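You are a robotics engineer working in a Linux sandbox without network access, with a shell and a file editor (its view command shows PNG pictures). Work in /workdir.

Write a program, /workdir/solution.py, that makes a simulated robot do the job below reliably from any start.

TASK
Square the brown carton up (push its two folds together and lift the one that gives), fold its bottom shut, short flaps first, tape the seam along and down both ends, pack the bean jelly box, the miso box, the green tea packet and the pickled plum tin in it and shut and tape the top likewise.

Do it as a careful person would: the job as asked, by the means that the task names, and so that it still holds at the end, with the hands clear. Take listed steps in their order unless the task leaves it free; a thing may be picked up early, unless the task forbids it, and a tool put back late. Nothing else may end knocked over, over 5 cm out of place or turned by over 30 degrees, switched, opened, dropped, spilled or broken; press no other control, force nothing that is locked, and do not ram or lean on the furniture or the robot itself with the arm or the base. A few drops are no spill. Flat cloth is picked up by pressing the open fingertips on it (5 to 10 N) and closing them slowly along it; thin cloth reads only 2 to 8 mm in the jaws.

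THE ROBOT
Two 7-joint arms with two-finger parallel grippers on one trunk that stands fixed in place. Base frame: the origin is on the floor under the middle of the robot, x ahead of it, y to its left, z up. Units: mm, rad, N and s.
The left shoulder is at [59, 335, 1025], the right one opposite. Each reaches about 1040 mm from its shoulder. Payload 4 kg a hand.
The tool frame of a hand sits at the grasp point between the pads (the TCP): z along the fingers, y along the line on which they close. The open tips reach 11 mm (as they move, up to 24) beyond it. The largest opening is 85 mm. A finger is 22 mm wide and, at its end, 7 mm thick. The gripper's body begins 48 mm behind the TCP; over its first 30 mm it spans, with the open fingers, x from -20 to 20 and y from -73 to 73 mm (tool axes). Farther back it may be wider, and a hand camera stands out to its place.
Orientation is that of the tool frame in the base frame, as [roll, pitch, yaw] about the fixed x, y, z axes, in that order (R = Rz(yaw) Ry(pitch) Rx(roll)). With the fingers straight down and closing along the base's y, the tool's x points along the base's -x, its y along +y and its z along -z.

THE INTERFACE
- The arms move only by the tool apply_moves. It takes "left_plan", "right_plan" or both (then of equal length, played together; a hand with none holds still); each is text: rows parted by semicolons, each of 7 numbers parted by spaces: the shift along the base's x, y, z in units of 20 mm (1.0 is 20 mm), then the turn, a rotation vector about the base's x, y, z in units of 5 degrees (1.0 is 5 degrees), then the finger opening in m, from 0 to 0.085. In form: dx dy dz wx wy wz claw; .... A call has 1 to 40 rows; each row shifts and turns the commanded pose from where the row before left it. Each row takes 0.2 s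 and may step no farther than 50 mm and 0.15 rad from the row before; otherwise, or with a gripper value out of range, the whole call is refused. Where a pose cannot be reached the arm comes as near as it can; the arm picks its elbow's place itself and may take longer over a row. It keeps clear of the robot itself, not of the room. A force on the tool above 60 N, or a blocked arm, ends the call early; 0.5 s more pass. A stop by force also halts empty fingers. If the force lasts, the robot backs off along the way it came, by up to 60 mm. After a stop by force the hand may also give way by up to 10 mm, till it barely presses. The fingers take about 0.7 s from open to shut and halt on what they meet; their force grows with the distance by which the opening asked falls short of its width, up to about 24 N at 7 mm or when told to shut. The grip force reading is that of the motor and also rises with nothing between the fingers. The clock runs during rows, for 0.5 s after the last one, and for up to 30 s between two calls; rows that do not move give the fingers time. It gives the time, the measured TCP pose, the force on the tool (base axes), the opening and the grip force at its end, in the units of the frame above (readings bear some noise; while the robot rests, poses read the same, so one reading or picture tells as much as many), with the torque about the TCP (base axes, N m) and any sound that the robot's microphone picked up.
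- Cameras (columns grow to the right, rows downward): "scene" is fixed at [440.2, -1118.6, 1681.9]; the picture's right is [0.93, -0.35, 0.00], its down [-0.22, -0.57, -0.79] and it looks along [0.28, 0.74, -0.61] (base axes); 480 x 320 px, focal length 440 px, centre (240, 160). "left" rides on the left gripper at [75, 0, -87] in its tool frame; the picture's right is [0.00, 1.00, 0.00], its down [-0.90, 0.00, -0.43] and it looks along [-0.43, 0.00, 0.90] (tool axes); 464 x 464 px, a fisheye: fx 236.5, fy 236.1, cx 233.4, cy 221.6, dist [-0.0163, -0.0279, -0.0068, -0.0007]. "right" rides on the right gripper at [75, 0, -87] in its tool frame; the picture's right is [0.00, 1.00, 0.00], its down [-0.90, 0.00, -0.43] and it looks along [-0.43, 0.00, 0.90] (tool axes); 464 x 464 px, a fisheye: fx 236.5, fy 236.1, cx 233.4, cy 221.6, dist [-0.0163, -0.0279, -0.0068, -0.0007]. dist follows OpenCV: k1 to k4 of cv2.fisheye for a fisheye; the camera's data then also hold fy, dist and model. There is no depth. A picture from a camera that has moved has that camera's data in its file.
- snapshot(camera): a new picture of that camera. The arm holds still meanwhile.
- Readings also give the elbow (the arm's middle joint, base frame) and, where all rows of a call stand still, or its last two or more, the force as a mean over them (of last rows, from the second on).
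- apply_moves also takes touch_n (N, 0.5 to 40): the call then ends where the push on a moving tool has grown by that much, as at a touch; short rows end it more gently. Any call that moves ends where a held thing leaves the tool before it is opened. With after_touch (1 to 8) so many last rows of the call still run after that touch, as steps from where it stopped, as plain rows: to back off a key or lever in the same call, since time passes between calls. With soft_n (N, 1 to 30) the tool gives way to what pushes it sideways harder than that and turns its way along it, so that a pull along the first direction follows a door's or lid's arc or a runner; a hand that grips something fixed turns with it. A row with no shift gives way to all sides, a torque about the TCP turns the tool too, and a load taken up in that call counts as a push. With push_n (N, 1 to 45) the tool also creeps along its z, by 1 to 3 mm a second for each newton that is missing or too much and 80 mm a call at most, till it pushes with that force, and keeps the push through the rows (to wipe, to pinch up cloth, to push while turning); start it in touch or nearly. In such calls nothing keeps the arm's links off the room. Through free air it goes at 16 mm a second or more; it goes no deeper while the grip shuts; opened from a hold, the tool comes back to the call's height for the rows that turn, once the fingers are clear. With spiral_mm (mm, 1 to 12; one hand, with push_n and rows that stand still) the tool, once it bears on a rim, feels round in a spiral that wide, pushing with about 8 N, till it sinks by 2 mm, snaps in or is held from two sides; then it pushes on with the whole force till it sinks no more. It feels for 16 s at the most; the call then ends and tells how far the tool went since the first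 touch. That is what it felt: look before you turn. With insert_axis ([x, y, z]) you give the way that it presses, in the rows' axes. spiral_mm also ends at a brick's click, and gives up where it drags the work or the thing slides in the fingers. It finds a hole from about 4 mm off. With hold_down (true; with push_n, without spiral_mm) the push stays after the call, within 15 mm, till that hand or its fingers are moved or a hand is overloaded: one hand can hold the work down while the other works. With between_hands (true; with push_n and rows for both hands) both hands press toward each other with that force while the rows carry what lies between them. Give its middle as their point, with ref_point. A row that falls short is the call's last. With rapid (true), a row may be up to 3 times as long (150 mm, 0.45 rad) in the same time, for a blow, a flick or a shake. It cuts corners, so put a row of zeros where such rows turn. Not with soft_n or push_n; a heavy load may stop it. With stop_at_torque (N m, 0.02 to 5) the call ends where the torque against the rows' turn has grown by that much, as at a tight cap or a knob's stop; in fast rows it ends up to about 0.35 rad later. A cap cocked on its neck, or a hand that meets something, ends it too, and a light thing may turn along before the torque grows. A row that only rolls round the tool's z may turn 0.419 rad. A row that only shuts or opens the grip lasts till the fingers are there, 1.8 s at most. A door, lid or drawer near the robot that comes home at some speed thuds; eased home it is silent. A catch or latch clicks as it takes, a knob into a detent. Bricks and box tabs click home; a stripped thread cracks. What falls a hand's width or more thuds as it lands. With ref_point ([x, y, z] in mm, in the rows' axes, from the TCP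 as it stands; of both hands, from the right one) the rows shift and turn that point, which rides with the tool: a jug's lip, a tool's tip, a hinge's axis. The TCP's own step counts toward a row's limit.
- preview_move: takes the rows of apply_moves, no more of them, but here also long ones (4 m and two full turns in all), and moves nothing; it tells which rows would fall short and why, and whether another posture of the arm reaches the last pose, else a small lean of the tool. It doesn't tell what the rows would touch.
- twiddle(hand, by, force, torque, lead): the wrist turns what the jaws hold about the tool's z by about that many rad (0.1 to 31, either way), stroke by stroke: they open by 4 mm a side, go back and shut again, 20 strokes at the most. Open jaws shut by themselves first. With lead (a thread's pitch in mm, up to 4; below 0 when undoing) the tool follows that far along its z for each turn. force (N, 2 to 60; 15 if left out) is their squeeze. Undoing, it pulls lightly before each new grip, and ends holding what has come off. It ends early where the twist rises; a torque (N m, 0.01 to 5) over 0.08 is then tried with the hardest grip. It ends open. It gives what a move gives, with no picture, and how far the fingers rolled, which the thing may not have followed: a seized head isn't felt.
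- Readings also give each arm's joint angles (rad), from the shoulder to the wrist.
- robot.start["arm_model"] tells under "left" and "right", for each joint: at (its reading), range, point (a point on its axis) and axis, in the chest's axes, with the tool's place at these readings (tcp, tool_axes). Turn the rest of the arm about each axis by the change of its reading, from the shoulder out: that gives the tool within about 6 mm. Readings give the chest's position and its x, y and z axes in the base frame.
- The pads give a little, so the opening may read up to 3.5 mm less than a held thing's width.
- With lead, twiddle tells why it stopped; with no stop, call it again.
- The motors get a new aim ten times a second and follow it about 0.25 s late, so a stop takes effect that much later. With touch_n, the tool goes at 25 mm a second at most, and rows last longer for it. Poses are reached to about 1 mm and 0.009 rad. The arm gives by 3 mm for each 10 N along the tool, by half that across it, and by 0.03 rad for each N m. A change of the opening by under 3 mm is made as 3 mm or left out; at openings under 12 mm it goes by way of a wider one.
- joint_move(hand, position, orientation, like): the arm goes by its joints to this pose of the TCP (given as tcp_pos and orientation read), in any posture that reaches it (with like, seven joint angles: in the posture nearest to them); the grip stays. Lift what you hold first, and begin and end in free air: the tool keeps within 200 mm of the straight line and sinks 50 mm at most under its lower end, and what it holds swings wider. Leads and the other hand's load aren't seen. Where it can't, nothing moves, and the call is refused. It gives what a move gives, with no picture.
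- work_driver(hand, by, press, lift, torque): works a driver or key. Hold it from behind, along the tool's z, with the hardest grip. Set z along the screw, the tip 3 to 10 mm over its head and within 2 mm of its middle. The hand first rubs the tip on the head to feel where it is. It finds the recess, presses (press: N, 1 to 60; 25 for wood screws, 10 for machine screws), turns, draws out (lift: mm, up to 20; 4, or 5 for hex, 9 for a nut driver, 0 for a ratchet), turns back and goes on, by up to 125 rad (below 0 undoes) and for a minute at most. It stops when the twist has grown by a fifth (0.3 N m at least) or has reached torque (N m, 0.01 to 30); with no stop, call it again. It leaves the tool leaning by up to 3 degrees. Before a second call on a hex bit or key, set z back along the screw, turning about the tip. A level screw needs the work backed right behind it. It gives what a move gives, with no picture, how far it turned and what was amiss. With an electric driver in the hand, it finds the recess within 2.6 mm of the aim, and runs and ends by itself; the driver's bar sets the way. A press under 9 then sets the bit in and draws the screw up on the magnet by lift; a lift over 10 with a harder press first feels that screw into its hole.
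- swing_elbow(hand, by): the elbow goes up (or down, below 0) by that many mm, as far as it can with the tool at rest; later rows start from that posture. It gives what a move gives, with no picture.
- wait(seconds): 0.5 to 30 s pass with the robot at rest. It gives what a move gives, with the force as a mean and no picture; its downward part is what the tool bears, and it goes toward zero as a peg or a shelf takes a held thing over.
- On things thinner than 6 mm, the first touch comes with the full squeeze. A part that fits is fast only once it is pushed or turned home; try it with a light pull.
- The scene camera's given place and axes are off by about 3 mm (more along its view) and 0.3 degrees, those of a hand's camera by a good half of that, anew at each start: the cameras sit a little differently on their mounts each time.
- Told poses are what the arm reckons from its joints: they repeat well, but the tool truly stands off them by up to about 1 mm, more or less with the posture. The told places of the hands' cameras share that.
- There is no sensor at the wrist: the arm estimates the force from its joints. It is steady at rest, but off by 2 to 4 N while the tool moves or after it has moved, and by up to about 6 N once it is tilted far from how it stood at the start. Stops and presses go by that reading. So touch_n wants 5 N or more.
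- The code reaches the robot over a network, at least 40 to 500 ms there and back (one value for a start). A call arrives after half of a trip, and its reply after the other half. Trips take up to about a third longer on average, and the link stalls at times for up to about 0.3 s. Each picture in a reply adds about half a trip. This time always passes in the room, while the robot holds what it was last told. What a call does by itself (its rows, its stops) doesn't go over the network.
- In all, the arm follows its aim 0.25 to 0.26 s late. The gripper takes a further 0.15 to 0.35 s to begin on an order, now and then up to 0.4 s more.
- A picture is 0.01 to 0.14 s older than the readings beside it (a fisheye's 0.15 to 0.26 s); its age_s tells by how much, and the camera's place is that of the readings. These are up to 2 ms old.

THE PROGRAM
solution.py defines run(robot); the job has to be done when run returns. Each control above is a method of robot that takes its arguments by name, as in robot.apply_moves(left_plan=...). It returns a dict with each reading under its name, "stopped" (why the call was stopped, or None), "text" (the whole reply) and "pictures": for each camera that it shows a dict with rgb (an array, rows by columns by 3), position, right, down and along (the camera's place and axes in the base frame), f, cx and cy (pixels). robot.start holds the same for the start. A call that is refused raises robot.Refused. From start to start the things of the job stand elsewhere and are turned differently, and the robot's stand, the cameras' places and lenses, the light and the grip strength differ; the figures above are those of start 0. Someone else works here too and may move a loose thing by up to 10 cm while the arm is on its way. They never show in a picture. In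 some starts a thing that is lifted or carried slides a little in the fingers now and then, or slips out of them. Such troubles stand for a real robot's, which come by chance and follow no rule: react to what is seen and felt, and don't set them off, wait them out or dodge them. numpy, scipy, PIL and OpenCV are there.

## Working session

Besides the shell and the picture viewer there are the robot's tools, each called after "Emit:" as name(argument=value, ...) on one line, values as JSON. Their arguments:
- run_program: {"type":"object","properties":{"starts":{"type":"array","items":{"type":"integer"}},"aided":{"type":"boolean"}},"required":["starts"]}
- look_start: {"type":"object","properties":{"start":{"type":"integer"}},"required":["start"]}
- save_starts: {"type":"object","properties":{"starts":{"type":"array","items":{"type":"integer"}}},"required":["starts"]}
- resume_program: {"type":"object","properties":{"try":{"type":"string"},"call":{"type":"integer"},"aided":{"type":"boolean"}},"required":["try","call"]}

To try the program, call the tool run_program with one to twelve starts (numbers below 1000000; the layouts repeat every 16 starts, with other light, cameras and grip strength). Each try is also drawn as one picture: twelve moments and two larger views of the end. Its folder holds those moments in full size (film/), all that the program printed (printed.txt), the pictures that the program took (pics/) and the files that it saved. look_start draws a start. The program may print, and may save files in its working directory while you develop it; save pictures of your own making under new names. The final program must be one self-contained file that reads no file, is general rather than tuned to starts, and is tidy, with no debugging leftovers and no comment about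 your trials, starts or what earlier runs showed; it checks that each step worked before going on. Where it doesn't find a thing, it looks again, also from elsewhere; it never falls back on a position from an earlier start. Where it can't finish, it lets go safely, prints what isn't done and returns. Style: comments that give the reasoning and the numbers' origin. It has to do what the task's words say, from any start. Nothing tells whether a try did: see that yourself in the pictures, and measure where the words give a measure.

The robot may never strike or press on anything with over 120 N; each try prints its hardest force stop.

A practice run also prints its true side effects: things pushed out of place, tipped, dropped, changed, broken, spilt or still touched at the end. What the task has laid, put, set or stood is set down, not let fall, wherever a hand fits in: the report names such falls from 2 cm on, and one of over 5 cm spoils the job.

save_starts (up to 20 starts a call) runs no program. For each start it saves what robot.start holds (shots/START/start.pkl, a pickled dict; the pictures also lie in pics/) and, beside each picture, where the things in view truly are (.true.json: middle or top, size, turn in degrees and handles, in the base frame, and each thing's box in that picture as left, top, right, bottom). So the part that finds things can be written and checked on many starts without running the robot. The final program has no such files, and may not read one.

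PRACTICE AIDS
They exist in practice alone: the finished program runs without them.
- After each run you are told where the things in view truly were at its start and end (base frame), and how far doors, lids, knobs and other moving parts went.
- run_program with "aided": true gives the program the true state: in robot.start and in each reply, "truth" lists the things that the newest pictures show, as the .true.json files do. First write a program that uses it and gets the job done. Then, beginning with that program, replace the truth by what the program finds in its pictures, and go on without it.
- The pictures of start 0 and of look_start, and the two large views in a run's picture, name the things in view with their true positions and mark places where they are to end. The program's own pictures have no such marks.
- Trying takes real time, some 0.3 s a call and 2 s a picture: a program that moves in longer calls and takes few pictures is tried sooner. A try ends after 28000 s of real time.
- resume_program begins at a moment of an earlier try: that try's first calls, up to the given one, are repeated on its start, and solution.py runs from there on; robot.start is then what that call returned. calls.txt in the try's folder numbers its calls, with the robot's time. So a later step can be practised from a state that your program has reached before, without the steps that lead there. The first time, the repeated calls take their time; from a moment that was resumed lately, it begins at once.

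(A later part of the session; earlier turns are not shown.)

```bash
cd /workdir; cat src/70_plans.py
```

```text
# ---------------------------------------------------------------------------------------
# The ways of doing each step. around(carton) gives all the blocks with the carton like that.
# ---------------------------------------------------------------------------------------

CAMERA, SIGHT = np.array([75.0, 0.0, -87.0]), vec(-sind(10), 0, cosd(10))    # in the tool frame


def plan_look(plan, bot, hand, target, solids, gap, away=(380, 480), azimuth=None, lean=(20, 55)):
    """A pose from which the hand's camera sees a point, by default from the hand's own side.

    The fingers hide the picture's lower part, so the target is put 15 degrees above its middle.
    """
    if azimuth is None:
        home = bearing(bot.arms[hand].shoulder - target)
        azimuth = sorted((home, home - SIDE[hand] * 70))
    tool, away = aim(plan.some(*azimuth), plan.some(*lean), plan.some(-180, 180)), plan.some(*away)
    plan.add("look", solids, **{hand: Pose(target - tool @ SIGHT * col(away) - tool @ CAMERA, tool, gap)})


def plan_slide(plan, hand, carton, goal, around):
    """Two open tips push the flat carton's far edge till it lies at goal.

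    They straddle the line on which the table's friction acts. That passes the carton's middle
    by the square of its mean radius (120 mm), times the turn (in rad) for each mm of the way.
    """
    gap = 80
    along, _, far = carton.axes.T
    way, yaw = goal.centre - carton.centre, wrap(bearing(goal.axes[:, 2]) - bearing(far))
    mean = turn(Z, yaw / 2) @ carton.axes
    aside = 120 ** 2 * np.radians(yaw) / norm(way) + (HIGH / 2 + FLAP) * (way @ mean[:, 0]) / (way @ mean[:, 2])
    tool = turn(along, plan.some(-30, 30)) @ frame(-Z, along * col(plan.any(-1, 1)))
    pose = touch(level(carton.centre + far * (HIGH / 2 + FLAP) + along * np.clip(aside, -125, 125)), tool, gap, -far)
    pose = pose + Z * col(TABLE + 1.5 + touch(0 * Z, tool, gap, -Z).place[:, 2] - pose.place[:, 2])
    pose = pose + far * col(np.maximum(0, 9 * dot(tool[..., 2], far)))      # leaning over it, they meet its upper layer first
    plan.cost = {hand: np.abs(dot(tool[..., 2], far)) / 3}
    plan.add("start", around(carton), **{hand: pose + far * 15 + Z * 110})
    plan.add("hover", around(carton), **{hand: pose + far * 15 + Z * 30})
    plan.add("down", around(carton), **{hand: pose + far * 15})
    for t in np.linspace(0, 1, 5):
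        state = carton.turned(turn(Z, yaw * t), carton.centre + way * t)
        end = pose.carried(turn(Z, yaw * t), carton.centre, state.centre)
        plan.add("push", around(state), **{hand: end})
    plan.result = goal
    plan.add("leave", around(goal), **{hand: end + goal.axes[:, 2] * 12})
    plan.add("leave", around(goal), **{hand: end + goal.axes[:, 2] * 12 + Z * 130})


def plan_squaring(plan, carton, slide, around):
    """The left hand backs the left fold, the right hand pushes the right fold and lifts it.

    Flat, the right fold's hinge lies 5.4 mm above the left one's, and this is the push's only
    lever: so the left tips bear as low as they can, and a right tip's edge just above that hinge.
    The creases spring back by 49 degrees, so the carton is taken past square to its limit of 135.
    Meanwhile it slides to the right by slide mm, as it then leans out over the left fold.
    """
    gap = 36
    along, _, far = carton.axes.T
    rising = lambda skew: Z * sind(skew) - along * cosd(skew)
    floor = lambda skew: carton.wall(0)[0] - along * np.interp(skew, (25, 75), (0, slide))

    def state(skew):
        return carton.but(skew=skew, centre=floor(skew) + rising(skew) * WIDE / 2)

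    tilt = {h: plan.some(-58, 58) for h in HANDS}
    spot = {h: far * col(plan.some(-32, 32)) for h in HANDS}
    roll = plan.any(0, 90, 180, 270)
    left = turn(along, tilt["left"]) @ frame(-Z, along) @ turn(Z, roll)
    # The left fingers lean away from the fold as far as they can with their leading edge at its hinge's height. Once
    # that edge has got a hold they lean much more, lifting the fold a little: else the upper layer would bear on their face.
    early = np.degrees(CARD / np.where(roll % 180, TIP_WIDTH, 2 * TIP_THICK))
    finger, biting, later = plan.any(-1, 1), plan.some(26, 36), plan.some(20, 45)
    right = turn(along, tilt["right"]) @ frame(-Z, -along * col(finger))
    beside = plan.some(5, 10)   # how far from the fold the left tips go down; the tray may be near
    plan.cost = {h: np.abs(tilt[h]) / 250 + norm(spot[h]) / 300 + ((36 - biting) / 80 + (10 - beside) / 30) * (h == "left") for h in HANDS}

    def stop(skew, press=0):
        more = (biting - early) * np.interp(skew, (2, 9, 20, 32), (0, 1, 1, 0)) + (later - early) * np.interp(skew, (40, 60), (0, 1))
        tool = turn(far, -early - more) @ left
        pose = touch(floor(skew) + along * LONG / 2 + spot["left"], tool, 0, -along)
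        rise = TABLE + (0.3 if skew < 30 else 2) + touch(0 * Z, tool, 0, -Z).place[:, 2] - pose.place[:, 2]
        face = (CARD - rise * cosd(skew)) / sind(skew) if skew > 50 else 0
        return (pose + Z * col(rise) + along * col(face)).pressing(-along * press)

    def lift(skew, press=0):
        # From 45 degrees on, the outer finger slips down the wall till the inner one bears on the top.
        tool = turn(far, np.interp(skew, (40, 45, 90, 135), (15, 50, 45, 22.5))) @ right
        point = floor(skew) - along * LONG / 2 + spot["right"]
        if skew <= 40:
            point, into = point + rising(skew) * WIDE + Z * 0.7, along
        else:
            into = along * sind(skew) + Z * cosd(skew)
            point = point + rising(skew) * (WIDE - np.interp(skew, (45, 90, 135), (10, 22.3, 18.2))) - into * CARD
        way = along if skew < 80 else -rising(skew)
        return touch(point, tool, gap, into, finger).pressing(way * press)

    flat = around(carton)
    for stage, height in (("start", 110), ("hover", 30), ("down", 8), ("low", 0)):
        plan.add(stage, flat, left=stop(2) + along * col(beside) + Z * height, right=lift(2) - along * 10 + Z * height)
    plan.add("squeeze", flat, left=stop(2, 14), right=lift(2, 14))
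    for stage, steps in (("crack", ((4, 14), (6, 14), (9, 14), (12, 14), (16, 13), (20, 12), (25, 10), (32, 8), (40, 6))),
                         ("raise", ((45, 3), (52, 2), (60, 2), (68, 2), (76, 2)))):
        for skew, press in steps:
            plan.add(stage, around(state(skew)), left=stop(skew, press), right=lift(skew, press))
    for skew, press in ((84, 3), (91, 9), (97, 15)):
        plan.add("raise", around(state(skew)), left=stop(skew), right=lift(skew, press))
    # Pressed down by its corner, the carton stays put without the left hand.
    away = stop(97).back(60) + along * 25 + Z * 30
    plan.add("let go", around(state(97)), left=away)
    plan.add("let go", around(state(97)), left=away + Z * 130)
    for skew, press in ((105, 12), (115, 8), (125, 6), (135, 6)):
        plan.add("beyond", around(state(skew)), right=lift(skew, press))
    plan.add("beyond", around(state(135)), right=lift(135).pressing(-rising(135) * 6 + rising(225) * 8))
    for skew in (135, 125, 115, 105, 95, 88):
        plan.add("back", around(state(skew)), right=lift(skew, 4))
    plan.result = state(90)
    plan.add("leave", around(plan.result), right=lift(88).back(45))
    plan.add("leave", around(plan.result), right=lift(88).back(90) + Z * 50)


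def plan_quarter_turn(plan, carton, axis, sense, driver, yaw, spot, around):
    """Both hands take the carton by two opposite walls and turn it by 90 degrees about axis.

    axis points to the left hand's wall. The driver's two open tips turn the carton; the other
    hand is just a pivot with one corner of its shut tips, so it may come from wherever it can.
    The carton is also turned about the upright by yaw, and set down at spot.
    """
    gap = 60
    half = (LONG if abs(axis @ carton.axes[:, 0]) > 0.7 else WIDE) / 2 + CARD
    spin = lambda t: turn(Z, yaw * t) @ turn(axis, 90 * sense * t)
    plan.result = carton.turned(spin(1), spot).resting()
    states = [carton.turned(spin(t), carton.centre + (plan.result.centre - carton.centre) * t).resting()
              for t in np.linspace(0, 1, 10)]
    states = [state.but(centre=state.centre + Z * 28) for state in states]

    out, slant, begin = axis * SIDE[driver], plan.some(30, 62), plan.some(-85, -5)
    radial = apply(turn(axis, sense * begin), Z)
    tool = frame(-out * col(cosd(slant)) - radial * col(sind(slant)), np.cross(out, radial) * col(plan.any(-1, 1)))
    drive = touch(carton.centre + out * half, tool, gap, -out)
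    off, follow = plan.some(-65, 65), plan.some(0, 1)
    pivot_tool = aim(bearing(-out) + off + yaw * (1 - follow) / 2, plan.some(30, 80), plan.some(-180, 180))
    plan.cost = {driver: np.abs(slant - 45) / 200, OTHER[driver]: np.abs(off) / 400}

    def hands(state, t, press=0, clear=0, lift=0):
        now = turn(Z, yaw * t) @ out
        pivot = touch(state.centre - now * half, turn(Z, yaw * t * follow) @ pivot_tool, 0, now)
        return {driver: (drive.carried(spin(t), carton.centre, state.centre) + now * clear + Z * lift).pressing(-now * press),
                OTHER[driver]: (pivot - now * clear + Z * lift).pressing(now * press)}

    plan.add("start", around(carton), **hands(carton, 0, clear=70, lift=70))
    plan.add("near", around(carton), **hands(carton, 0, clear=22))
    plan.add("take", around(carton), **hands(carton, 0, press=7))
    for state, t in zip(states, np.linspace(0, 1, 10)):
        plan.add("turn", around(state), **hands(state, t, press=7))
    plan.add("set", around(plan.result), **{h: p.pressing(p.press - Z * 3) for h, p in hands(plan.result, 1, 7).items()})
    plan.add("set", around(plan.result), **hands(plan.result, 1, clear=12))
    plan.add("leave", around(plan.result), **hands(plan.result, 1, clear=70, lift=90))


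def over_edge(out, tilt, lean, roll):
    """Tool axes that tilt outward over a flap and lean along it; at whole quarters of roll, an edge of the tips lies across its edge."""
    return turn(np.cross(Z, out), tilt) @ turn(out, lean) @ frame(-Z, out) @ turn(Z, roll)


def plan_drag(plan, walls, carton, goal, around):
    """A hand pinches the upright flap of its wall and draws the standing carton to goal.

    Open at both ends, the carton settles some degrees askew and would wedge the short flaps. Two
    hands on opposite flaps set it square on the way, as the table's friction will then keep it.
    """
    yaw = wrap(bearing(goal.axes[:, 0]) - bearing(carton.axes[:, 0]))
    choices = {h: (plan.some(-55, 55), plan.some(-0.6, 0.6) * carton.wall(i)[2], plan.any(0, 180)) for h, i in walls.items()}
    plan.cost = {h: np.abs(lean) / 250 + np.abs(shift) / 400 for h, (lean, shift, _) in choices.items()}

    def add(stage, t, back=0, rise=0, press=0):
        state = carton.turned(turn(Z, yaw * t), carton.centre + (goal.centre - carton.centre) * t)
        state, poses = state.but(skew=carton.skew + (goal.skew - carton.skew) * t), {}
        for hand, (lean, shift, roll) in choices.items():
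            out = state.wall(walls[hand])[1]
            # The pads' middle is 4 mm below the flap's edge.
            tool, point = over_edge(out, 0, lean, roll), state.on_flap(walls[hand], FLAP - 4, np.cross(Z, out) * col(shift))[0]
            poses[hand] = Pose(point - out * CARD / 2 + Z * rise, tool, 26, Z * press).back(6 + back)
        plan.add(stage, around(state), **poses)

    add("start", 0, 30, 40)
    add("near", 0)
    for t in np.linspace(0, 1, 7):
        add("drag", t, press=3)
    add("set", 1)
    add("leave", 1, 30, 50)
    plan.result = goal


def on_edge(carton, wall, angle, shift, tilt, tool):
    """The end of shut fingers, which tilt outward, leads an upper flap over by its edge.

    A fresh crease (0.27 N m short, 0.62 N m long) is far stiffer than the carton (1 N) is heavy,
    so a push on the flap's face would shove the carton away. Bearing down on the edge keeps
    the force steep enough for the table's friction (0.45) to hold; too much of it, once a
    short flap slants, would tip the carton outward.
    """
    carton = carton.folded(wall, angle)
    out, tip = carton.wall(wall)[1], carton.flap(wall)[1]
    point, into = carton.on_flap(wall, FLAP - 1, shift)
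    pose = touch(point, tool, 0, -Z * col(cosd(tilt)) - out * col(sind(tilt)))
    # Once the flap lies flatter than the fingers' end, their outer corner bears on its face.
    sunk = dot(pose.place - touch(point, tool, 0, into).place, into) * (angle + tilt > 90)
    bearing_down = np.interp(angle, (10, 25, 50, 76), (9, 6.5, 3, 0) if wall % 2 else (9, 9, 4, 0))
    return (pose - into * col(sunk)).pressing(into * min(angle / 6, 2) - tip * bearing_down)


def plan_crease(plan, hand, carton, wall, deepest, around):
    """A hand folds a short flap into the carton and lets it go; it springs back to 0.58 of that angle.

    The fingers never leave their place on the edge: sliding, they would drag the carton along.
    """
    out, begin = carton.wall(wall)[1], max(carton.flaps[1, wall] - 4, 0)
    tilt, lean, roll = plan.some(-2, 28), plan.some(-50, 50), plan.any(0, 90, 180, 270)
    shift, later = plan.some(-45, 45), (plan.some(-30, 20), plan.some(-30, 30))
    plan.cost = {hand: np.abs(tilt - 12) / 200 + np.abs(lean) / 400 + np.abs(shift) / 300 + (roll % 180 == 0) / 10 + norm(vec(*later)) / 300}

    def push(angle):
        late = np.interp(angle, (50, 95), (0, 1))
        tool = over_edge(out, tilt + later[0] * late, lean + later[1] * late, roll)
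        return on_edge(carton, wall, angle, np.cross(Z, out) * col(shift), tilt + later[0] * late, tool)

    plan.add("start", around(carton), **{hand: push(begin).pressing(0 * Z).back(15) + Z * 18})
    plan.add("near", around(carton), **{hand: push(begin).pressing(0 * Z) + Z * 10})
    for angle in (*np.arange(begin, deepest - 3, 12.5), deepest):
        plan.add("fold" if angle > begin else "edge", around(carton.folded(wall, angle)), **{hand: push(angle)})
    plan.result = carton.folded(wall, 0.58 * deepest)
    free = push(80).pressing(0 * Z)
    for pose in (push(min(deepest, 98)).pressing(0 * Z), free, free + Z * 45):
        plan.add("leave", around(carton.folded(wall, deepest)), **{hand: pose})
    plan.add("leave", around(plan.result), **{hand: free.back(20) + Z * 70})


def plan_span(plan, hand, carton, wall, around, waiting):
    """Open fingers press both short flaps down, beside the seam; left half open, these would jam the long flaps.

    The fingers span 100 mm, the flaps' tips as they stand nearly as much. So the tilted hand first
    takes the wall's flap down to 80 degrees, where its tip is nearest to the other's, and then catches that.
    The other hand is in the pose waiting meanwhile.
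    """
    other, out, own = (wall + 2) % 4, carton.wall(wall)[1], carton.axes[:, 1] * SIDE[hand]
    aside, lean, roll = plan.some(20, 46), plan.some(-12, 20), plan.any(0, 180)
    plan.cost[hand] = np.abs(lean - 6) / 300 + np.abs(aside - 36) / 200

    def add(stage, state, rises=(0, 0), shift=0, press=0):
        one, two = (state.on_flap(i, FLAP, own * col(aside))[0] + Z * rise for i, rise in zip((wall, other), rises))
        tilt = np.degrees(np.arctan2((two - one)[0, 2], (one - two)[0] @ out))
        tool = over_edge(out, tilt, lean * (np.cross(out, Z) @ own), roll)
        pose = touch((one + two) / 2 + out * shift, tool, 85, -Z * cosd(tilt) - out * sind(tilt))
        plan.add(stage, around(state), **{hand: pose.pressing(-Z * press), OTHER[hand]: waiting})

    tipped = carton.folded(wall, max(80, carton.flaps[1, wall]))
    add("start", carton, (44, 60), 7)
    add("over", carton, (6, 28), 7)
    add("catch", tipped, (0, 10))
    add("catch", tipped.folded(other, tipped.flaps[1, wall]), press=2)
    add("span", carton.folded([wall, other], SPANNED), press=4)


SPANNED = 94.0  # the angle to which the short flaps are pressed
HOLD = 15.0     # aimed this far below the top, a hand presses with about 20 N; the four flaps push back with 14


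def plan_long_flap(plan, hand, carton, around, short=None, later=None):
    """A hand folds the long flap on its side and presses it down.

    For the first long flap the other hand spans the short ones, beginning with the wall short, and then withdraws.
    The left hand will then spread its fingers aslant over the seam to hold both flaps, near the
    end where the tape arrives last: so it turns their line level and 35 degrees or more off the seam.
    later is the other arm's balls by then, if it has no part in this plan.
    """
    wall, other = 1 + SIDE[hand], OTHER[hand]
    along, across, _ = carton.axes.T
    out = across * SIDE[hand]
    tilt, lean, roll = plan.some(16, 30), plan.some(-58, 58), plan.any(0, 90, 180, 270)
    tool, more = over_edge(out, tilt, lean, roll), plan.some(0, 35)
    shift = along * col(plan.some(-42, -10) if hand == "left" else plan.some(22 if short else -25, 70))
    radius = plan.some(38, 56)
    plan.cost = {hand: (roll % 180 == 0) / 20 + more / 500 + (56 - radius) / 200 - tilt / 100 * bool(short)}

    def push(angle):
        if angle <= 50:
            return on_edge(carton, wall, angle, shift, tilt, tool)
        # From here on the fingers slide down the face, away from the seam; the other hand keeps the carton in place.
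        late = (angle - 50) / 40
        point, into = carton.folded(wall, angle).on_flap(wall, FLAP + (radius - FLAP) * late, shift)
        return touch(point, turn(np.cross(Z, out), more * late) @ tool, 0, into).pressing(into * 3)

    begin = push(max(carton.flaps[1, wall] - 4, 0)).pressing(0 * Z)
    if short:
        plan_span(plan, other, carton, short, around, begin + Z * 35 + out * 45)
        carton, spanning = carton.folded([1, 3], SPANNED), plan.ways[other][-1].pressing(0 * Z)
    else:
        plan.add("start", around(carton), **{hand: begin + Z * 35 + out * 20})
    plan.add("near", around(carton), **{hand: begin + Z * 8})
    for angle in (0, 12, 25, 38, 50, 63, 76, 90):
        plan.result = carton.folded(wall, angle)
        if angle > carton.flaps[1, wall] - 8:
            plan.add("fold", around(plan.result), **{hand: push(angle)})
    plan.add("press", around(plan.result), **{hand: push(90).pressing(-Z * HOLD)})
    if short:
        plan.add("withdraw", around(plan.result), **{other: spanning.back(110)})
        plan.add("withdraw", around(plan.result), **{other: spanning.back(110) + heading(bearing(-out) + plan.some(-90, 90)) * 70})
    shut = around(carton.folded([0, 2], 90))
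    if hand == "right":
        plan.other[len(plan.stages)] = later
        plan.add("wait", shut, right=push(90))
        plan.add("leave", shut, right=push(90) + Z * 20)
        plan.add("leave", shut, right=push(90).back(110) + Z * 70)
        return
    finger, point = plan.any(-1, 1), plan.result.on_flap(wall, radius, shift)[0]
    least = np.degrees(np.arcsin((WIDE / 2 - radius + 18) / (62 + TIP_THICK)))
    level_tool = aim(bearing(out) + least + (66 - least) * plan.some(0, 1), plan.some(28, 70), 90 - 90 * finger)
    plan.cost["left"] = plan.cost["left"] + norm(rotvec(level_tool @ flip(push(90).tool))) / 10
    turning = between((point, push(90).tool), (point, level_tool), 1, 1)[1]
    for t in np.linspace(0, 1, 7):
        plan.add("turn", around(plan.result), left=touch(point, turning(t)[1], 0, -Z).pressing(-Z * 9))
    # The finger that is farther from the seam stays where it is, the other one goes over.
    plan.other[len(plan.stages)] = later
    for gap in (0, 15, 30, 45, 62):
        plan.add("spread", shut, left=touch(point, level_tool, gap, -Z, -finger))
    plan.add("hold", shut, left=touch(point, level_tool, 62, -Z, -finger).pressing(-Z * HOLD))


def gun_grip(slant=60, spot=-48):
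    """The tool's place and axes in the gun's frame, the fingers slant degrees off the handle.

    The pads resist only 0.28 N m about their closing line, so to carry the gun they hold the handle near the roll.
    """
    return vec(spot, HANDLE_Y, 0), frame(vec(cosd(slant), 0, -sind(slant)), -Y)


def at_gun(gun, grip, gap):
    return Pose(gun.centre + apply(gun.axes, grip[0]), gun.axes @ grip[1], gap)


def plan_gun(plan, gun, grip, solids, gap=50):
    """Down to the gun as it lies and up with it; or, backward, putting it down."""
    pose, rearward = at_gun(gun, grip, gap), plan.some(0, 60)
    plan.cost = {"right": rearward / 300}
    high = pose + Z * col(plan.some(120, 160)) - gun.axes[:, 0] * col(rearward)
    plan.add("start", solids, right=high)
    plan.add("hover", solids, right=pose.back(30) + Z * 35)
    plan.add("on", solids, right=pose)
    plan.add("up", solids, right=pose + Z * 25)
    plan.add("up", solids, right=high)


def plan_gun_slide(plan, gun, goal, solids):
    """The right hand, held flat for reach, takes the gun by its handle's end and slides it to goal."""
    grip = gun_grip(plan.some(28, 60), plan.some(-135, -100))
    before, after = (np.vstack([solids, thing.solids()]) for thing in (gun, goal))
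    plan.add("start", before, right=at_gun(gun, grip, 50).back(50) + Z * 75)
    plan.add("hover", before, right=at_gun(gun, grip, 50).back(30) + Z * 35)
    plan.add("on", before, right=at_gun(gun, grip, 50))
    plan.add("slide", solids, right=at_gun(goal, grip, 50))
    plan.add("leave", after, right=at_gun(goal, grip, 50).back(30) + Z * 15)
    plan.add("leave", after, right=at_gun(goal, grip, 50).back(50) + Z * 75)
    plan.result = goal


TAB = 46.0      # how far the tape runs down each end: nearly half its height
LANDING = 14.0  # how far in from the edge the roller comes down on the top


def plan_tape(plan, carton, grip, holding, solids):
    """The roller goes up the far end, along the seam and down the near end, where the blade cuts.

    The handle leans toward the way of travel. On the near end the blade meets the card when that
    lean is 42 degrees: so the gun comes down at well over that, and is then tipped to cut.
    The left hand, holding, keeps both flaps down till 80 mm of tape do so; then it makes way
    and presses beside the seam with shut fingers, which keeps the carton from sliding. On a
    second try it may be there already.
    """
    plan.busy, plan.through = ("left",), ("right",)
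    far, end = carton.axes[:, 0], LONG / 2 + CARD
    top = carton.centre + Z * (HIGH / 2 + CARD)
    first, middle, last = plan.some(-25, 8), plan.some(0, 40), plan.some(54, 59)
    plan.cost = {"right": np.abs(first + 8) / 200}

    point, into = carton.on_flap(2, plan.some(14, 24), far * col(plan.some(-45, 45)))
    brace = touch(point, turn(far, plan.some(-25, 0)) @ turn(Z, plan.some(-50, 8)) @ holding.tool, 0, into) if holding.gap else holding

    def add(stage, point, normal, lean, press=0.0, off=0.0, **left):
        nose = -Z * col(cosd(lean)) + far * col(sind(lean))
        side = far * col(cosd(lean)) + Z * col(sind(lean))
        axes = np.stack([nose, side, np.cross(nose, side)], -1)
        out = Z * cosd(normal) + far * sind(normal)
        place = top + point + out * (ROLLER_RADIUS + off) + axes @ (grip[0] - ROLLER)
        plan.add(stage, solids[:1] if "cut" in stage else solids, right=Pose(place, axes @ grip[1], 0, -out * press), **left)

    add("start", far * end - Z * TAB, 90, first, off=26, left=holding.pressing(-Z * HOLD))
    for depth in (TAB, *np.linspace(TAB, 8, 5)):
        add("up", far * end - Z * depth, 90, first, 12)
    # The flaps' layers form steps at the edge. Pressed on these, the roller hangs and the gun is prised out of line.
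    for way, normal, off, t in ((0, 80, -6, 0), (0, 45, 2, 0.1), (0, 10, 4, 0.2), (LANDING, 0, 4, 0.3)):
        add("over", far * (end - way), normal, first + (middle - first) * t, off=off)
    for t in (0, *np.linspace(0, 1, 7)):
        add("on", far * (end - LANDING - (85 - LANDING) * t), 0, first + (middle - first) * (0.3 + 0.7 * t), 4)
    plan.add("make way", solids, left=holding + Z * 16)
    plan.add("make way", solids, left=brace + Z * 16)
    plan.add("brace", solids, left=brace.pressing(-Z * HOLD))
    for t in np.linspace(0, 1, 9)[1:]:
        add("along", far * (end - 85 - (2 * end - 95) * t), 0, middle + (last - middle) * min(1.3 * t, 1), 4 + 3 * t)
    for depth, normal, press in ((0, 0, 6), (0, -25, 2), (0, -60, 0), (10, -90, 0)):
        add("round", -far * end - Z * depth, normal, last, press)
    for depth in (12, *np.linspace(12, TAB - 2, 8)):
        add("down", -far * end - Z * depth, -90, last, 12)
    add("cut", -far * end - Z * (TAB - 2), -90, 40, 11)
    add("cut again", -far * end - Z * (TAB - 2), -90, 33, 13)
    add("leave", -far * end - Z * TAB, -90, 40, off=12)
    add("leave", -far * end + Z * 20, -90, 32, off=55)
    plan.add("let go", solids, left=brace + Z * 25)
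    plan.add("let go", solids, left=brace.back(70) + Z * 70)


def plan_pack(plan, hand, thing, spare, carton, foot, solids_at_tray, solids):
    """A hand that opens spare mm wider than a thing takes it by its long sides and stands it in the carton, on foot."""
    size, lengthwise = thing.outline()
    round_ = thing.name == TIN and abs(thing.axes[2, 2]) > 0.7
    along, across, _ = carton.axes.T
    gap = size[1] + spare
    lean = plan.some(-16, 32)
    # In the thing's frame: the hand leans along its length, farther if the camera is on the upper side.
    tool = aim(180, lean)
    tips = vec(plan.some(-10, 10) * (thing.name != TIN), 0, size[2] / 2 - min(22, size[2] - 11))
    local = Pose(tips - tool[..., 2] * tip_reach(size[1]), tool, gap)
    yaw = lengthwise + (plan.some(-180, 180) if round_ else plan.any(0, 180))
    take = local.carried(turn(Z, yaw), 0 * Z, thing.centre)
    final = bearing(along) + plan.any(0, 180) + plan.some(-4, 4)
    centre = foot + Z * size[2] / 2
    put = local.carried(turn(Z, final), 0 * Z, centre)
    plan.cost = {hand: np.abs(lean) / 200 + np.abs(tips[:, 0]) / 100 + np.abs(wrap(final - bearing(along), 180)) / 60}

    over = carton.centre[2] + HIGH / 2 + FLAP + size[2] / 2 + 22
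    start, end = level(thing.centre, over), level(centre, over)
    swing = wrap(final - yaw) + 360 * plan.any(0, 0, 0, -1, 1)
    swing = np.where(np.abs(swing) > 250, wrap(swing), swing)
    tilt = turn(np.cross(Z, heading(plan.some(0, 360))), plan.some(0, 16))  # aloft it may tilt, for reach
    plan.add("start", solids_at_tray, **{hand: take + Z * 110})
    plan.add("hover", solids_at_tray, **{hand: take + Z * 48})
    plan.add("near", solids_at_tray, **{hand: take})
    plan.add("lift", solids_at_tray, **{hand: take + Z * 45})
    for t in np.linspace(0, 1, 5):
        aloft = local.carried(tilt @ turn(Z, yaw + swing * t), 0 * Z, start + (end - start) * t)
        plan.add("carry", solids, **{hand: aloft.opened(size[1])})
    plan.add("in", solids, **{hand: put.opened(size[1]) + Z * (over - centre[2] - 55)})
    plan.add("in", solids, **{hand: put.opened(size[1]) + Z * 45})
    plan.add("down", solids, **{hand: put.opened(size[1] + 9)})
    plan.add("leave", solids, **{hand: put.opened(size[1] + 9) + Z * (over - centre[2] - 55)})
    plan.add("leave", solids, **{hand: aloft.opened(size[1] + 9)})
    plan.result = thing.turned(turn(Z, bearing(along) - lengthwise), centre)
```

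```bash
cd /workdir; cat src/40_planner.py src/50_motion.py
```

```text
# ---------------------------------------------------------------------------------------
# Planning. A score of 1 means that every ball has the room it wants, 0 that one touches.
# ---------------------------------------------------------------------------------------

GOOD, PASSABLE = 0.7, 0.3


def fittest(score):
    """Which candidates pass; if hardly any do, those that come nearest, so that better ones can be bred from them."""
    return np.argsort(-score, kind="stable")[:max(12, (score > 0.05).sum())]


class Plan:
    """Many candidate ways for one or both hands through the same stages, of which one is chosen.

    fill(plan, *arguments) draws the free choices and adds the stages. Given a parent, the
    choices are drawn near to those of its best candidates.
    """

    def __init__(self, fill, arguments, random, count, parent=None, spread=0.0):
        self.random, self.count, self.parent, self.spread = random, count, parent, spread
        self.draws, self.stages, self.solids, self.ways, self.cost = [], [], [], {}, {}
        self.other = {}     # from which pose on a resting arm will be where (as balls), if not where it is
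        self.busy = ()      # hands that are at work already, and so must go on from their present posture
        self.through = ()   # hands whose wrist has to pass through straight, which it does with the elbow well out
        self.correction = np.eye(3), 0 * Z, 0 * Z
        self.score, self.merit, self.best, self.joints, self.elite = -99.0, -99.0, {}, {}, []
        fill(self, *arguments)

    def some(self, low, high):
        draw = self.random.uniform(0, 1, self.count)
        if self.parent:
            bred = np.resize(self.parent.draws[len(self.draws)][self.parent.elite], self.count)
            draw = np.clip(bred + self.random.normal(0, self.spread, self.count) * (np.arange(self.count) > 1), 0, 0.999)
        self.draws.append(draw)
        return low + (high - low) * draw

    def any(self, *choices):
        return np.array(choices)[self.some(0, len(choices)).astype(int)]

    def add(self, stage, solids, **poses):
        """Appends a pose for each hand (one left out stays), with poses between for the checks."""
        full = lambda a, *shape: np.broadcast_to(a, (self.count, *shape))
        poses = {h: Pose(full(p.place, 3), full(p.tool, 3, 3), p.gap, full(p.press, 3)) for h, p in poses.items()}
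        poses = {**{h: way[-1] for h, way in self.ways.items()}, **poses}
        lines = {h: between((way[-1].place, way[-1].tool), (poses[h].place, poses[h].tool), 32, 0.3)
                 for h, way in self.ways.items()}
        parts = max([n for n, _ in lines.values()], default=1)
        for k in range(1, parts + 1):
            for hand, pose in poses.items():
                self.ways.setdefault(hand, []).append(Pose(*lines[hand][1](k / parts), pose.gap) if k < parts else pose)
            self.stages.append(stage if k == parts else None)
            self.solids.append(solids)

    def poses(self, *stages):
        """The chosen poses of these stages, for each hand."""
        return {h: [Pose(p.place[self.best[h]] + p.press[self.best[h]], p.tool[self.best[h]], p.gap).carried(*self.correction)
                    for p, stage in zip(way, self.stages) if stage in stages] for h, way in self.ways.items()}

    def follow(self, planned, seen):
        """Moves the plan with a thing that isn't quite where it was planned for. Tells whether that will do."""
        self.correction = seen.axes @ planned.axes.T, planned.centre, level(seen.centre, planned.centre[2])
        return near(planned, seen)

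    def outcome(self):
        spin, start, end = self.correction
        return self.result.turned(spin, end + spin @ (self.result.centre - start))

    def placed(self, arm, hand, k, which):
        """The hand's balls at the kth pose of some candidates: centres, radius and room."""
        pose, balls = self.ways[hand][k], arm.hand(self.ways[hand][k].gap)
        return pose.place[which, None] + balls[:, :3] @ flip(pose.tool[which]), balls[:, 3], balls[:, 4]

    def shortlist(self, arm, hand, now, still):
        """One hand's best (bonus, score, candidate, postures); still is the resting arm's balls, if any."""
        def room(k, centres, radius, wanted):
            free = np.hstack([distance(centres[:, part], self.solids[k], (radius + wanted)[part].max())
                              for part in np.array_split(np.arange(len(radius)), 1 + len(radius) // 30)])
            balls = [still] + [balls for first, balls in self.other.items() if first <= k]
            if balls[-1] is not None:
                free = np.minimum(free, distance_to_balls(centres, balls[-1]) - 8)
            return ((free - radius) / wanted).min(1)

        way, cost = self.ways[hand], self.cost.get(hand, 0) + np.zeros(self.count)
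        score = np.minimum(1, np.min([arm.stretch(p.place + p.press, p.tool) for p in way], 0))
        top = fittest(score)
        if score.max() < -1.5:
            return []
        for k in range(len(way)):
            score[top] = np.minimum(score[top], room(k, *self.placed(arm, hand, k, top)))
            top = top[fittest(score[top])]
        top = top[np.argsort(cost[top] - score[top])[:40]]

        # Postures for the first pose: from the present one, and from seeds all over the joints' ranges.
        seeds = 1 if hand in self.busy else max(20, 120 // len(top))
        which = np.repeat(top, seeds)
        q = self.random.uniform(arm.low, arm.high, (len(which), 7))
        q[:, 0], q[:, 1], q[:, 3] = q[:, 0] * 0.6, np.abs(q[:, 1]) * 0.7, np.abs(q[:, 3])
        for k in range(min(seeds, 5)):
            q[k::seeds] = now + self.random.normal(0, 0.15 * k, (len(top), 7))
        if self.parent and seeds > 1:
            q[5::seeds] = self.parent.joints[hand][0]
        q = wrap(arm.track(q, way[0].place[which], way[0].tool[which], 22, 1e-3)[0], 2 * np.pi)
        score, path = score[which], np.zeros((len(which), 0, 7))
        for k, pose in enumerate(way):
            q, error, points = arm.track(q, pose.place[which], pose.tool[which], 3)
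            links = arm.links(points)
            own = norm(links[:, :3, None] - self.placed(arm, hand, k, which)[0][:, None, ::3]).min((1, 2))
            score = np.min([score, 2 - error / 2, arm.ease(q, k and hand in self.through), (own - 75) / 40,
                            arm.spare(points, pose.place[which]) / 2, room(k, links, LINKS[:, 3], LINKS[:, 4])], 0)
            if not k and hand not in self.busy:     # what joint_move has to get to
                score = np.minimum(score, (arm.elbow_rise(points) - 20) / 40)
            alive = fittest(score)
            q, which, score, path = q[alive], which[alive], score[alive], np.hstack([path, q[:, None]])[alive]
        # An elbow that is high and on its own side leaves the most freedom for the steps to come.
        elbow = (points[alive, 3] - arm.shoulder) @ vec(0, 0.4 * SIDE[hand], 1)
        if hand in self.through:
            elbow = 3 * np.minimum(SIDE[hand] * (arm.forward(path[:, 0])[2][:, 3] - arm.shoulder)[:, 1], 260)
        travel = np.abs(path[:, 0] - now).max(1) + 2 * (path[:, 0, 5] * now[5] < 0)     # a wrist that flips swings wide
        bonus = elbow / 2000 - cost[which] - 0.05 * travel
        chosen = []
        for i in np.argsort(-score - bonus):
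            if len(chosen) < 60 and sum(c[2] == which[i] for c in chosen) < 2:
                chosen.append((bonus[i], score[i], which[i], path[i]))
        return chosen

    def choose(self, bot):
        hands = list(self.ways)
        still = bot.balls(OTHER[hands[0]]) if len(hands) == 1 else None
        lists = []
        for hand in hands:
            lists.append(self.shortlist(bot.arms[hand], hand, bot.joints(hand), still))
            if not lists[-1]:
                return self
        bodies = {}

        def body(hand, entry):
            if id(entry) not in bodies:
                bodies[id(entry)] = [bot.arms[hand].body(q[None], pose.gap) for q, pose in zip(entry[3], self.ways[hand])]
            return bodies[id(entry)]

        def apart(a, b):
            # The robot itself refuses to bring its two arms nearer than about 8 mm.
            return min(((cdist(p[0], q[0]) - s[:, :1] - t[:, 0] - 8) / np.maximum(s[:, 1:], t[:, 1])).min()
                       for (p, s), (q, t) in zip(body(hands[0], a), body(hands[1], b)))

        # Sets in the order of their own merit, till none can be among the best in spite of the room between the arms.
        ranking = []
        for entries in sorted(itertools.product(*lists), key=lambda es: -min(e[1] for e in es) - np.mean([e[0] for e in es]))[:900]:
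            bonus, score = np.mean([e[0] for e in entries]), min(e[1] for e in entries)
            if len(ranking) > 5 and score + bonus <= ranking[5][0]:
                break
            score = min(score, apart(*entries)) if len(hands) == 2 else score
            ranking = sorted(ranking + [(score + bonus, score, entries)], key=lambda r: -r[0])[:6]
        self.merit, self.score, entries = ranking[0]
        self.best, self.joints = ({h: e[i] for h, e in zip(hands, entries)} for i in (2, 3))
        self.elite = [e[2] for _, _, entries in ranking for e in entries]
        return self


def best_plan(bot, what, options, enough=GOOD):
    """The plan of the first of these options, each (fill, arguments...), that is good; or else the best."""
    best = None
    for fill, *arguments in options:
        plan = Plan(fill, arguments, bot.random, 500).choose(bot)
        for spread, hopeless in ((0.25, -5), (0.18, -2), (0.12, -0.8), (0.1, 0), (0.06, 0.15)):
            if hopeless < plan.score < enough + spread:
                plan = max(plan, Plan(fill, arguments, bot.random, 150, plan, spread).choose(bot), key=lambda p: p.merit)
        if best is None or plan.score > best.score:
            best = plan
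        if plan.score >= enough:
            break
    if best is None or best.score < PASSABLE:
        raise NoWay("no way to " + what)
    return best


def clear_of(plan, other, fill, *arguments):
    """A plan for one hand, with the other arm taken to be these balls rather than where it is."""
    plan.other[0] = other
    fill(plan, *arguments)


def plan_aside(plan, hand, pose, solids):
    """A pose some way off."""
    shift = vec(plan.some(-150, 100), SIDE[hand] * plan.some(0, 250), plan.some(0, 150))
    plan.cost = {hand: norm(shift) / 1000}
    plan.add("aside", solids, **{hand: pose + shift})


def find_route(arm, start, goal, gap, solids, other, seed):
    """Postures from start to goal between which the joints can turn evenly, clear of everything."""
    def clearance(q):
        centres, sizes = arm.body(q, gap)
        free = np.minimum(distance(centres, solids, 100), distance_to_balls(centres, other)) - sizes[:, 0]
        own = norm(centres[:, :3, None] - centres[:, None, len(LINKS)::3]).min((1, 2)) - 75
        place, _, points, _ = arm.forward(q)
        return np.column_stack([free[:, :len(LINKS)].min(1), free[:, len(LINKS):].min(1), own,
                                arm.elbow_rise(points) - 10, 15 * arm.spare(points, place)])

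    random, ends = np.random.default_rng(seed), clearance(np.array([start, goal]))
    centres, sizes = arm.body(goal[None], gap)
    if (distance_to_balls(centres, other) - sizes[:, 0]).min() < 8:
        return None     # the other arm has to go first
    if len(arm.load) and start[5] * goal[5] < 0:
        # With a load, joint_move seldom takes a wrist through straight. Rows do, if it bends in the elbow's plane.
        for k in range(300):
            passage = np.tile((start + goal) / 2 + random.normal(0, 0.1 + k / 500, 7), (18, 1))
            passage[:, 4], passage[:, 5] = 0, np.sign(start[5]) * np.linspace(BENT, -BENT, 18)
            if clearance(passage).min() > 40 and arm.ease(passage, True).min() >= 1 and passage[0, 3] > 0.9:
                legs = [find_route(arm, a, b, gap, solids, other, seed) for a, b in ((start, passage[0]), (passage[-1], goal))]
                return legs[0] + legs[1] if all(legs) else None
        return None

    def advance(a, b):
        """The last free posture on the way from a to b."""
        q = np.linspace(a, b, int(np.abs(b - a).max() / 0.05) + 2)
        # 30 mm all round, but near either end no more than there is at that end.
        wanted = np.minimum(30, np.min([room - 4 + 25 * col(norm(q - end)) for room, end in zip(ends, (start, goal))], 0))
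        blocked = np.flatnonzero((clearance(q) < wanted).any(1))
        return q[max(blocked[0] - 2, 0)] if len(blocked) else b

    # Two trees of free ways grow from both ends till they meet; a branch is a list of postures.
    trees = [[start]], [[goal]]
    low, high = np.maximum(arm.low + 0.15, (-9, 0.15, -9, 0.5, -9, -9, -9)), arm.high - 0.15
    for k in range(1200):
        target, branches = np.clip((start, goal)[k % 2] + random.normal(0, min(k / 40, 1), 7) * random.uniform(), low, high), {}
        if len(arm.load):
            target[5] = np.copysign(max(abs(target[5]), BENT), start[5])
        for side in (k % 2, 1 - k % 2):
            nearest = min(trees[side], key=lambda branch: norm(branch[-1] - target))
            reached, wanted = advance(nearest[-1], target), target
            branches[side], target = nearest + [reached], reached
            trees[side].append(branches[side])
        if reached is wanted:
            route, short = branches[0] + branches[1][::-1], [start]
            while len(route) > 1:
                skip = next((i for i in range(len(route) - 1, 1, -1) if advance(route[0], route[i]) is route[i]), 1)
                route = route[skip:]
                short.append(route[0])
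            return short
    return None


# ---------------------------------------------------------------------------------------
# Moving
# ---------------------------------------------------------------------------------------

class Bot:
    """The robot, with its last readings and the poses that its hands were last told."""

    def __init__(self, robot):
        self.robot, self.last, self.heard = robot, robot.start, []
        self.carrying, self.random = set(), np.random.default_rng(0)
        self.trail = []     # the rows since the hands last began something, each as poses by hand
        self.arms = {h: Arm(robot.start, h) for h in HANDS}
        self.told = {h: Pose(self.place(h), self.tool(h), min(85.0, self.gap(h))) for h in HANDS}

    def place(self, hand):
        return np.array(self.last[hand + "_tcp_pos"], float)

    def tool(self, hand):
        return Rotation.from_euler("xyz", self.last[hand + "_orientation"]).as_matrix()

    def gap(self, hand):
        return float(self.last[hand + "_finger_gap"])

    def force(self, hand):
        return np.array(self.last[hand + "_force"], float)

    def joints(self, hand):
        return np.array(self.last[hand + "_joint angles"], float)

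    def balls(self, hand, loaded=True):
        balls = self.arms[hand].balls(self.joints(hand), self.gap(hand))
        return balls if loaded else balls[:len(balls) - len(self.arms[hand].load)]

    def call(self, control, **arguments):
        self.last = {**self.last, **getattr(self.robot, control)(**arguments)}
        self.heard += re.findall(r"rip|snap", " ".join(re.findall(r"heard:.*", self.last["text"])))    # the tape's sounds
        for hand in self.carrying:
            if self.gap(hand) < 12 or re.search(r"(%s hand\)|^[^(]*): the held thing left" % hand, self.last["stopped"] or ""):
                self.halted()
                self.carrying, self.trail = set(), []
                raise Slipped("it slipped out of the fingers")

    def halted(self):
        """After a stop the robot goes on from where the hands are."""
        self.told = {h: Pose(self.place(h), self.tool(h), self.told[h].gap) for h in HANDS}

    def go(self, ways, step=20.0, angle=0.1, **options):
        """Takes the hands through lists of poses together, in rows of at most step mm and angle rad.

        Tells whether a touch that was asked for ended the move; any other stop is Trouble.
        """
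        rows, last = [], {h: self.told[h] for h in ways}
        for poses in zip(*ways.values()):
            poses = dict(zip(ways, poses))
            lines = {h: between((last[h].place, last[h].tool), (p.place, p.tool), step, angle) for h, p in poses.items()}
            parts = max(n for n, _ in lines.values())
            rows += [{h: Pose(*lines[h][1](t), np.interp(t, (0, 1), (last[h].gap, p.gap))) for h, p in poses.items()}
                     for t in np.linspace(0, 1, parts + 1)[1:]]
            last = poses
        while rows:
            self.call("apply_moves", **{h + "_plan": self.write(h, [row[h] for row in rows[:40]]) for h in ways}, **options)
            stop = re.search(r"(stopped in|out of reach.*?|fell short.*?) row (\d+).*", self.last["text"])
            done = int(stop.group(2)) if stop else 40
            self.trail, rows = self.trail + rows[:done], rows[done:]
            if stop or self.last["stopped"]:
                self.halted()
                if "as much as was asked" in self.last["text"]:
                    return True
                # Card that leaves two open tips is taken for a lost load and ends the call too: then go on.
                if "the held thing left" not in self.last["text"]:
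                    raise Stopped("a move was stopped: %s" % (self.last["stopped"] or "out of reach"))
                rows = rows or self.trail[-1:]
        return False

    def retreat(self):
        """Takes the hands back along the way that they came; if that is blocked by now, back along their fingers."""
        trail, self.trail = self.trail[::-1], []
        # After a jam the last rows lie beyond where the hands have got.
        off = [max(norm(self.place(h) - pose.place) for h, pose in row.items()) for row in trail] + [np.inf]
        trail = trail[next((k + 1 for k in range(len(trail)) if off[k] < off[k + 1]), 0):]
        for hands, rows in itertools.groupby(trail, key=tuple):
            rows = list(rows)
            self.carrying -= {h for h in hands if any(row[h].gap for row in rows)}
            if self.go({h: [row[h] for row in rows] for h in hands}, 45, 0.14, touch_n=25):
                for hand in {h for row in trail for h in row if self.told[h].place[2] < TABLE + 350}:
                    self.go({hand: [self.told[hand].back(80) + Z * 40]}, touch_n=25)
                break
        self.trail = []

    def write(self, hand, poses):
        """Poses as the text of rows, in the interface's units, within its limits of 50 mm and 0.15 rad."""
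        rows = []
        for pose in poses:
            told = self.told[hand]
            shift, spin = pose.place - told.place, rotvec(pose.tool @ told.tool.T)
            shift, spin = shift * min(1, 49 / (norm(shift) + 1e-9)), spin * min(1, 0.148 / (norm(spin) + 1e-9))
            rows.append(" ".join("%.5f" % n for n in (*shift / 20, *np.degrees(spin) / 5, pose.gap / 1000)))
            self.told[hand] = Pose(told.place + shift, Rotation.from_rotvec(spin).as_matrix() @ told.tool, pose.gap)
        return ";".join(rows)

    def play(self, plan, *stages, shift=None, gap=None, only=None, **options):
        """Plays stages of a plan; if given, with a correction to each hand's places, another opening, or one hand only."""
        ways = {h: [(p if gap is None else p.opened(gap)) + (shift or {}).get(h, 0) for p in way]
                for h, way in plan.poses(*stages).items() if only in (None, h)}
        return self.go(ways, **options)

    def grip(self, **gaps):
        self.go({h: [self.told[h].opened(gap)] for h, gap in gaps.items()})

    def begin(self, plan, solids):
        """Brings the hands to a plan's first poses, in the postures that it needs."""
        first, self.trail = {h: way[0] for h, way in plan.poses(plan.stages[0]).items() if h not in plan.busy}, []
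        gaps = {h: p.gap for h, p in first.items() if abs(p.gap - self.told[h].gap) > 3}
        if gaps:
            self.grip(**gaps)
        for attempt in range(7):
            if attempt == 2 and len(first) == 2:    # each hand is in the other one's way
                coming = {h: np.vstack([self.balls(h), self.arms[h].balls(plan.joints[h][0], self.gap(h))]) for h in HANDS}
                asides = [(clear_of, coming[OTHER[h]], plan_aside, h, self.told[h], solids) for h in HANDS]
                self.begin(best_plan(self, "make way", asides), solids)
            for hand in list(first)[::(1, -1)[attempt % 2]]:
                route = find_route(self.arms[hand], self.joints(hand), plan.joints[hand][0], self.gap(hand),
                                   solids, self.balls(OTHER[hand]), attempt)
                if route and self.travel(hand, route, first[hand], 1 / (1 + attempt / 2)):
                    del first[hand]
                self.trail = []
            if not first:
                self.trail = [{h: self.told[h] for h in plan.ways}]
                return
        raise NoWay("no free way for the arms")

    def travel(self, hand, route, end, stride):
        """Tells whether the arm kept to the route. joint_move finds no long ways, so it gets strides of some rad."""
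        def pose(q):
            place, tool = (a[0] for a in self.arms[hand].forward(q[None])[:2])
            return end if np.allclose(q, route[-1]) else Pose(place, tool, end.gap)

        for start, goal in zip(route, route[1:]):
            stops = np.linspace(start, goal, int(np.abs(goal - start).max() / stride) + 2)
            for before, q in zip(stops, stops[1:]):
                aimed = pose(q).opened(self.told[hand].gap)
                try:
                    self.call("joint_move", hand=hand, position=aimed.place.tolist(), like=q.tolist(),
                              orientation=Rotation.from_matrix(aimed.tool).as_euler("xyz").tolist())
                    if self.last["stopped"]:
                        self.halted()
                        raise Stopped("an arm was stopped on its way: %s" % self.last["stopped"])
                    self.told[hand] = aimed
                except self.robot.Refused:
                    # Rows can do what joint_move won't; if they fall short, there is another route from there.
                    with contextlib.suppress(Stopped):
                        self.go({hand: [pose(p).opened(aimed.gap) for p in np.linspace(before, q, 7)[1:]]}, 35, 0.12)
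                if np.abs(self.joints(hand) - q).max() > 0.35 or norm(self.told[hand].place - aimed.place) > 1:
                    return False
        return True
```

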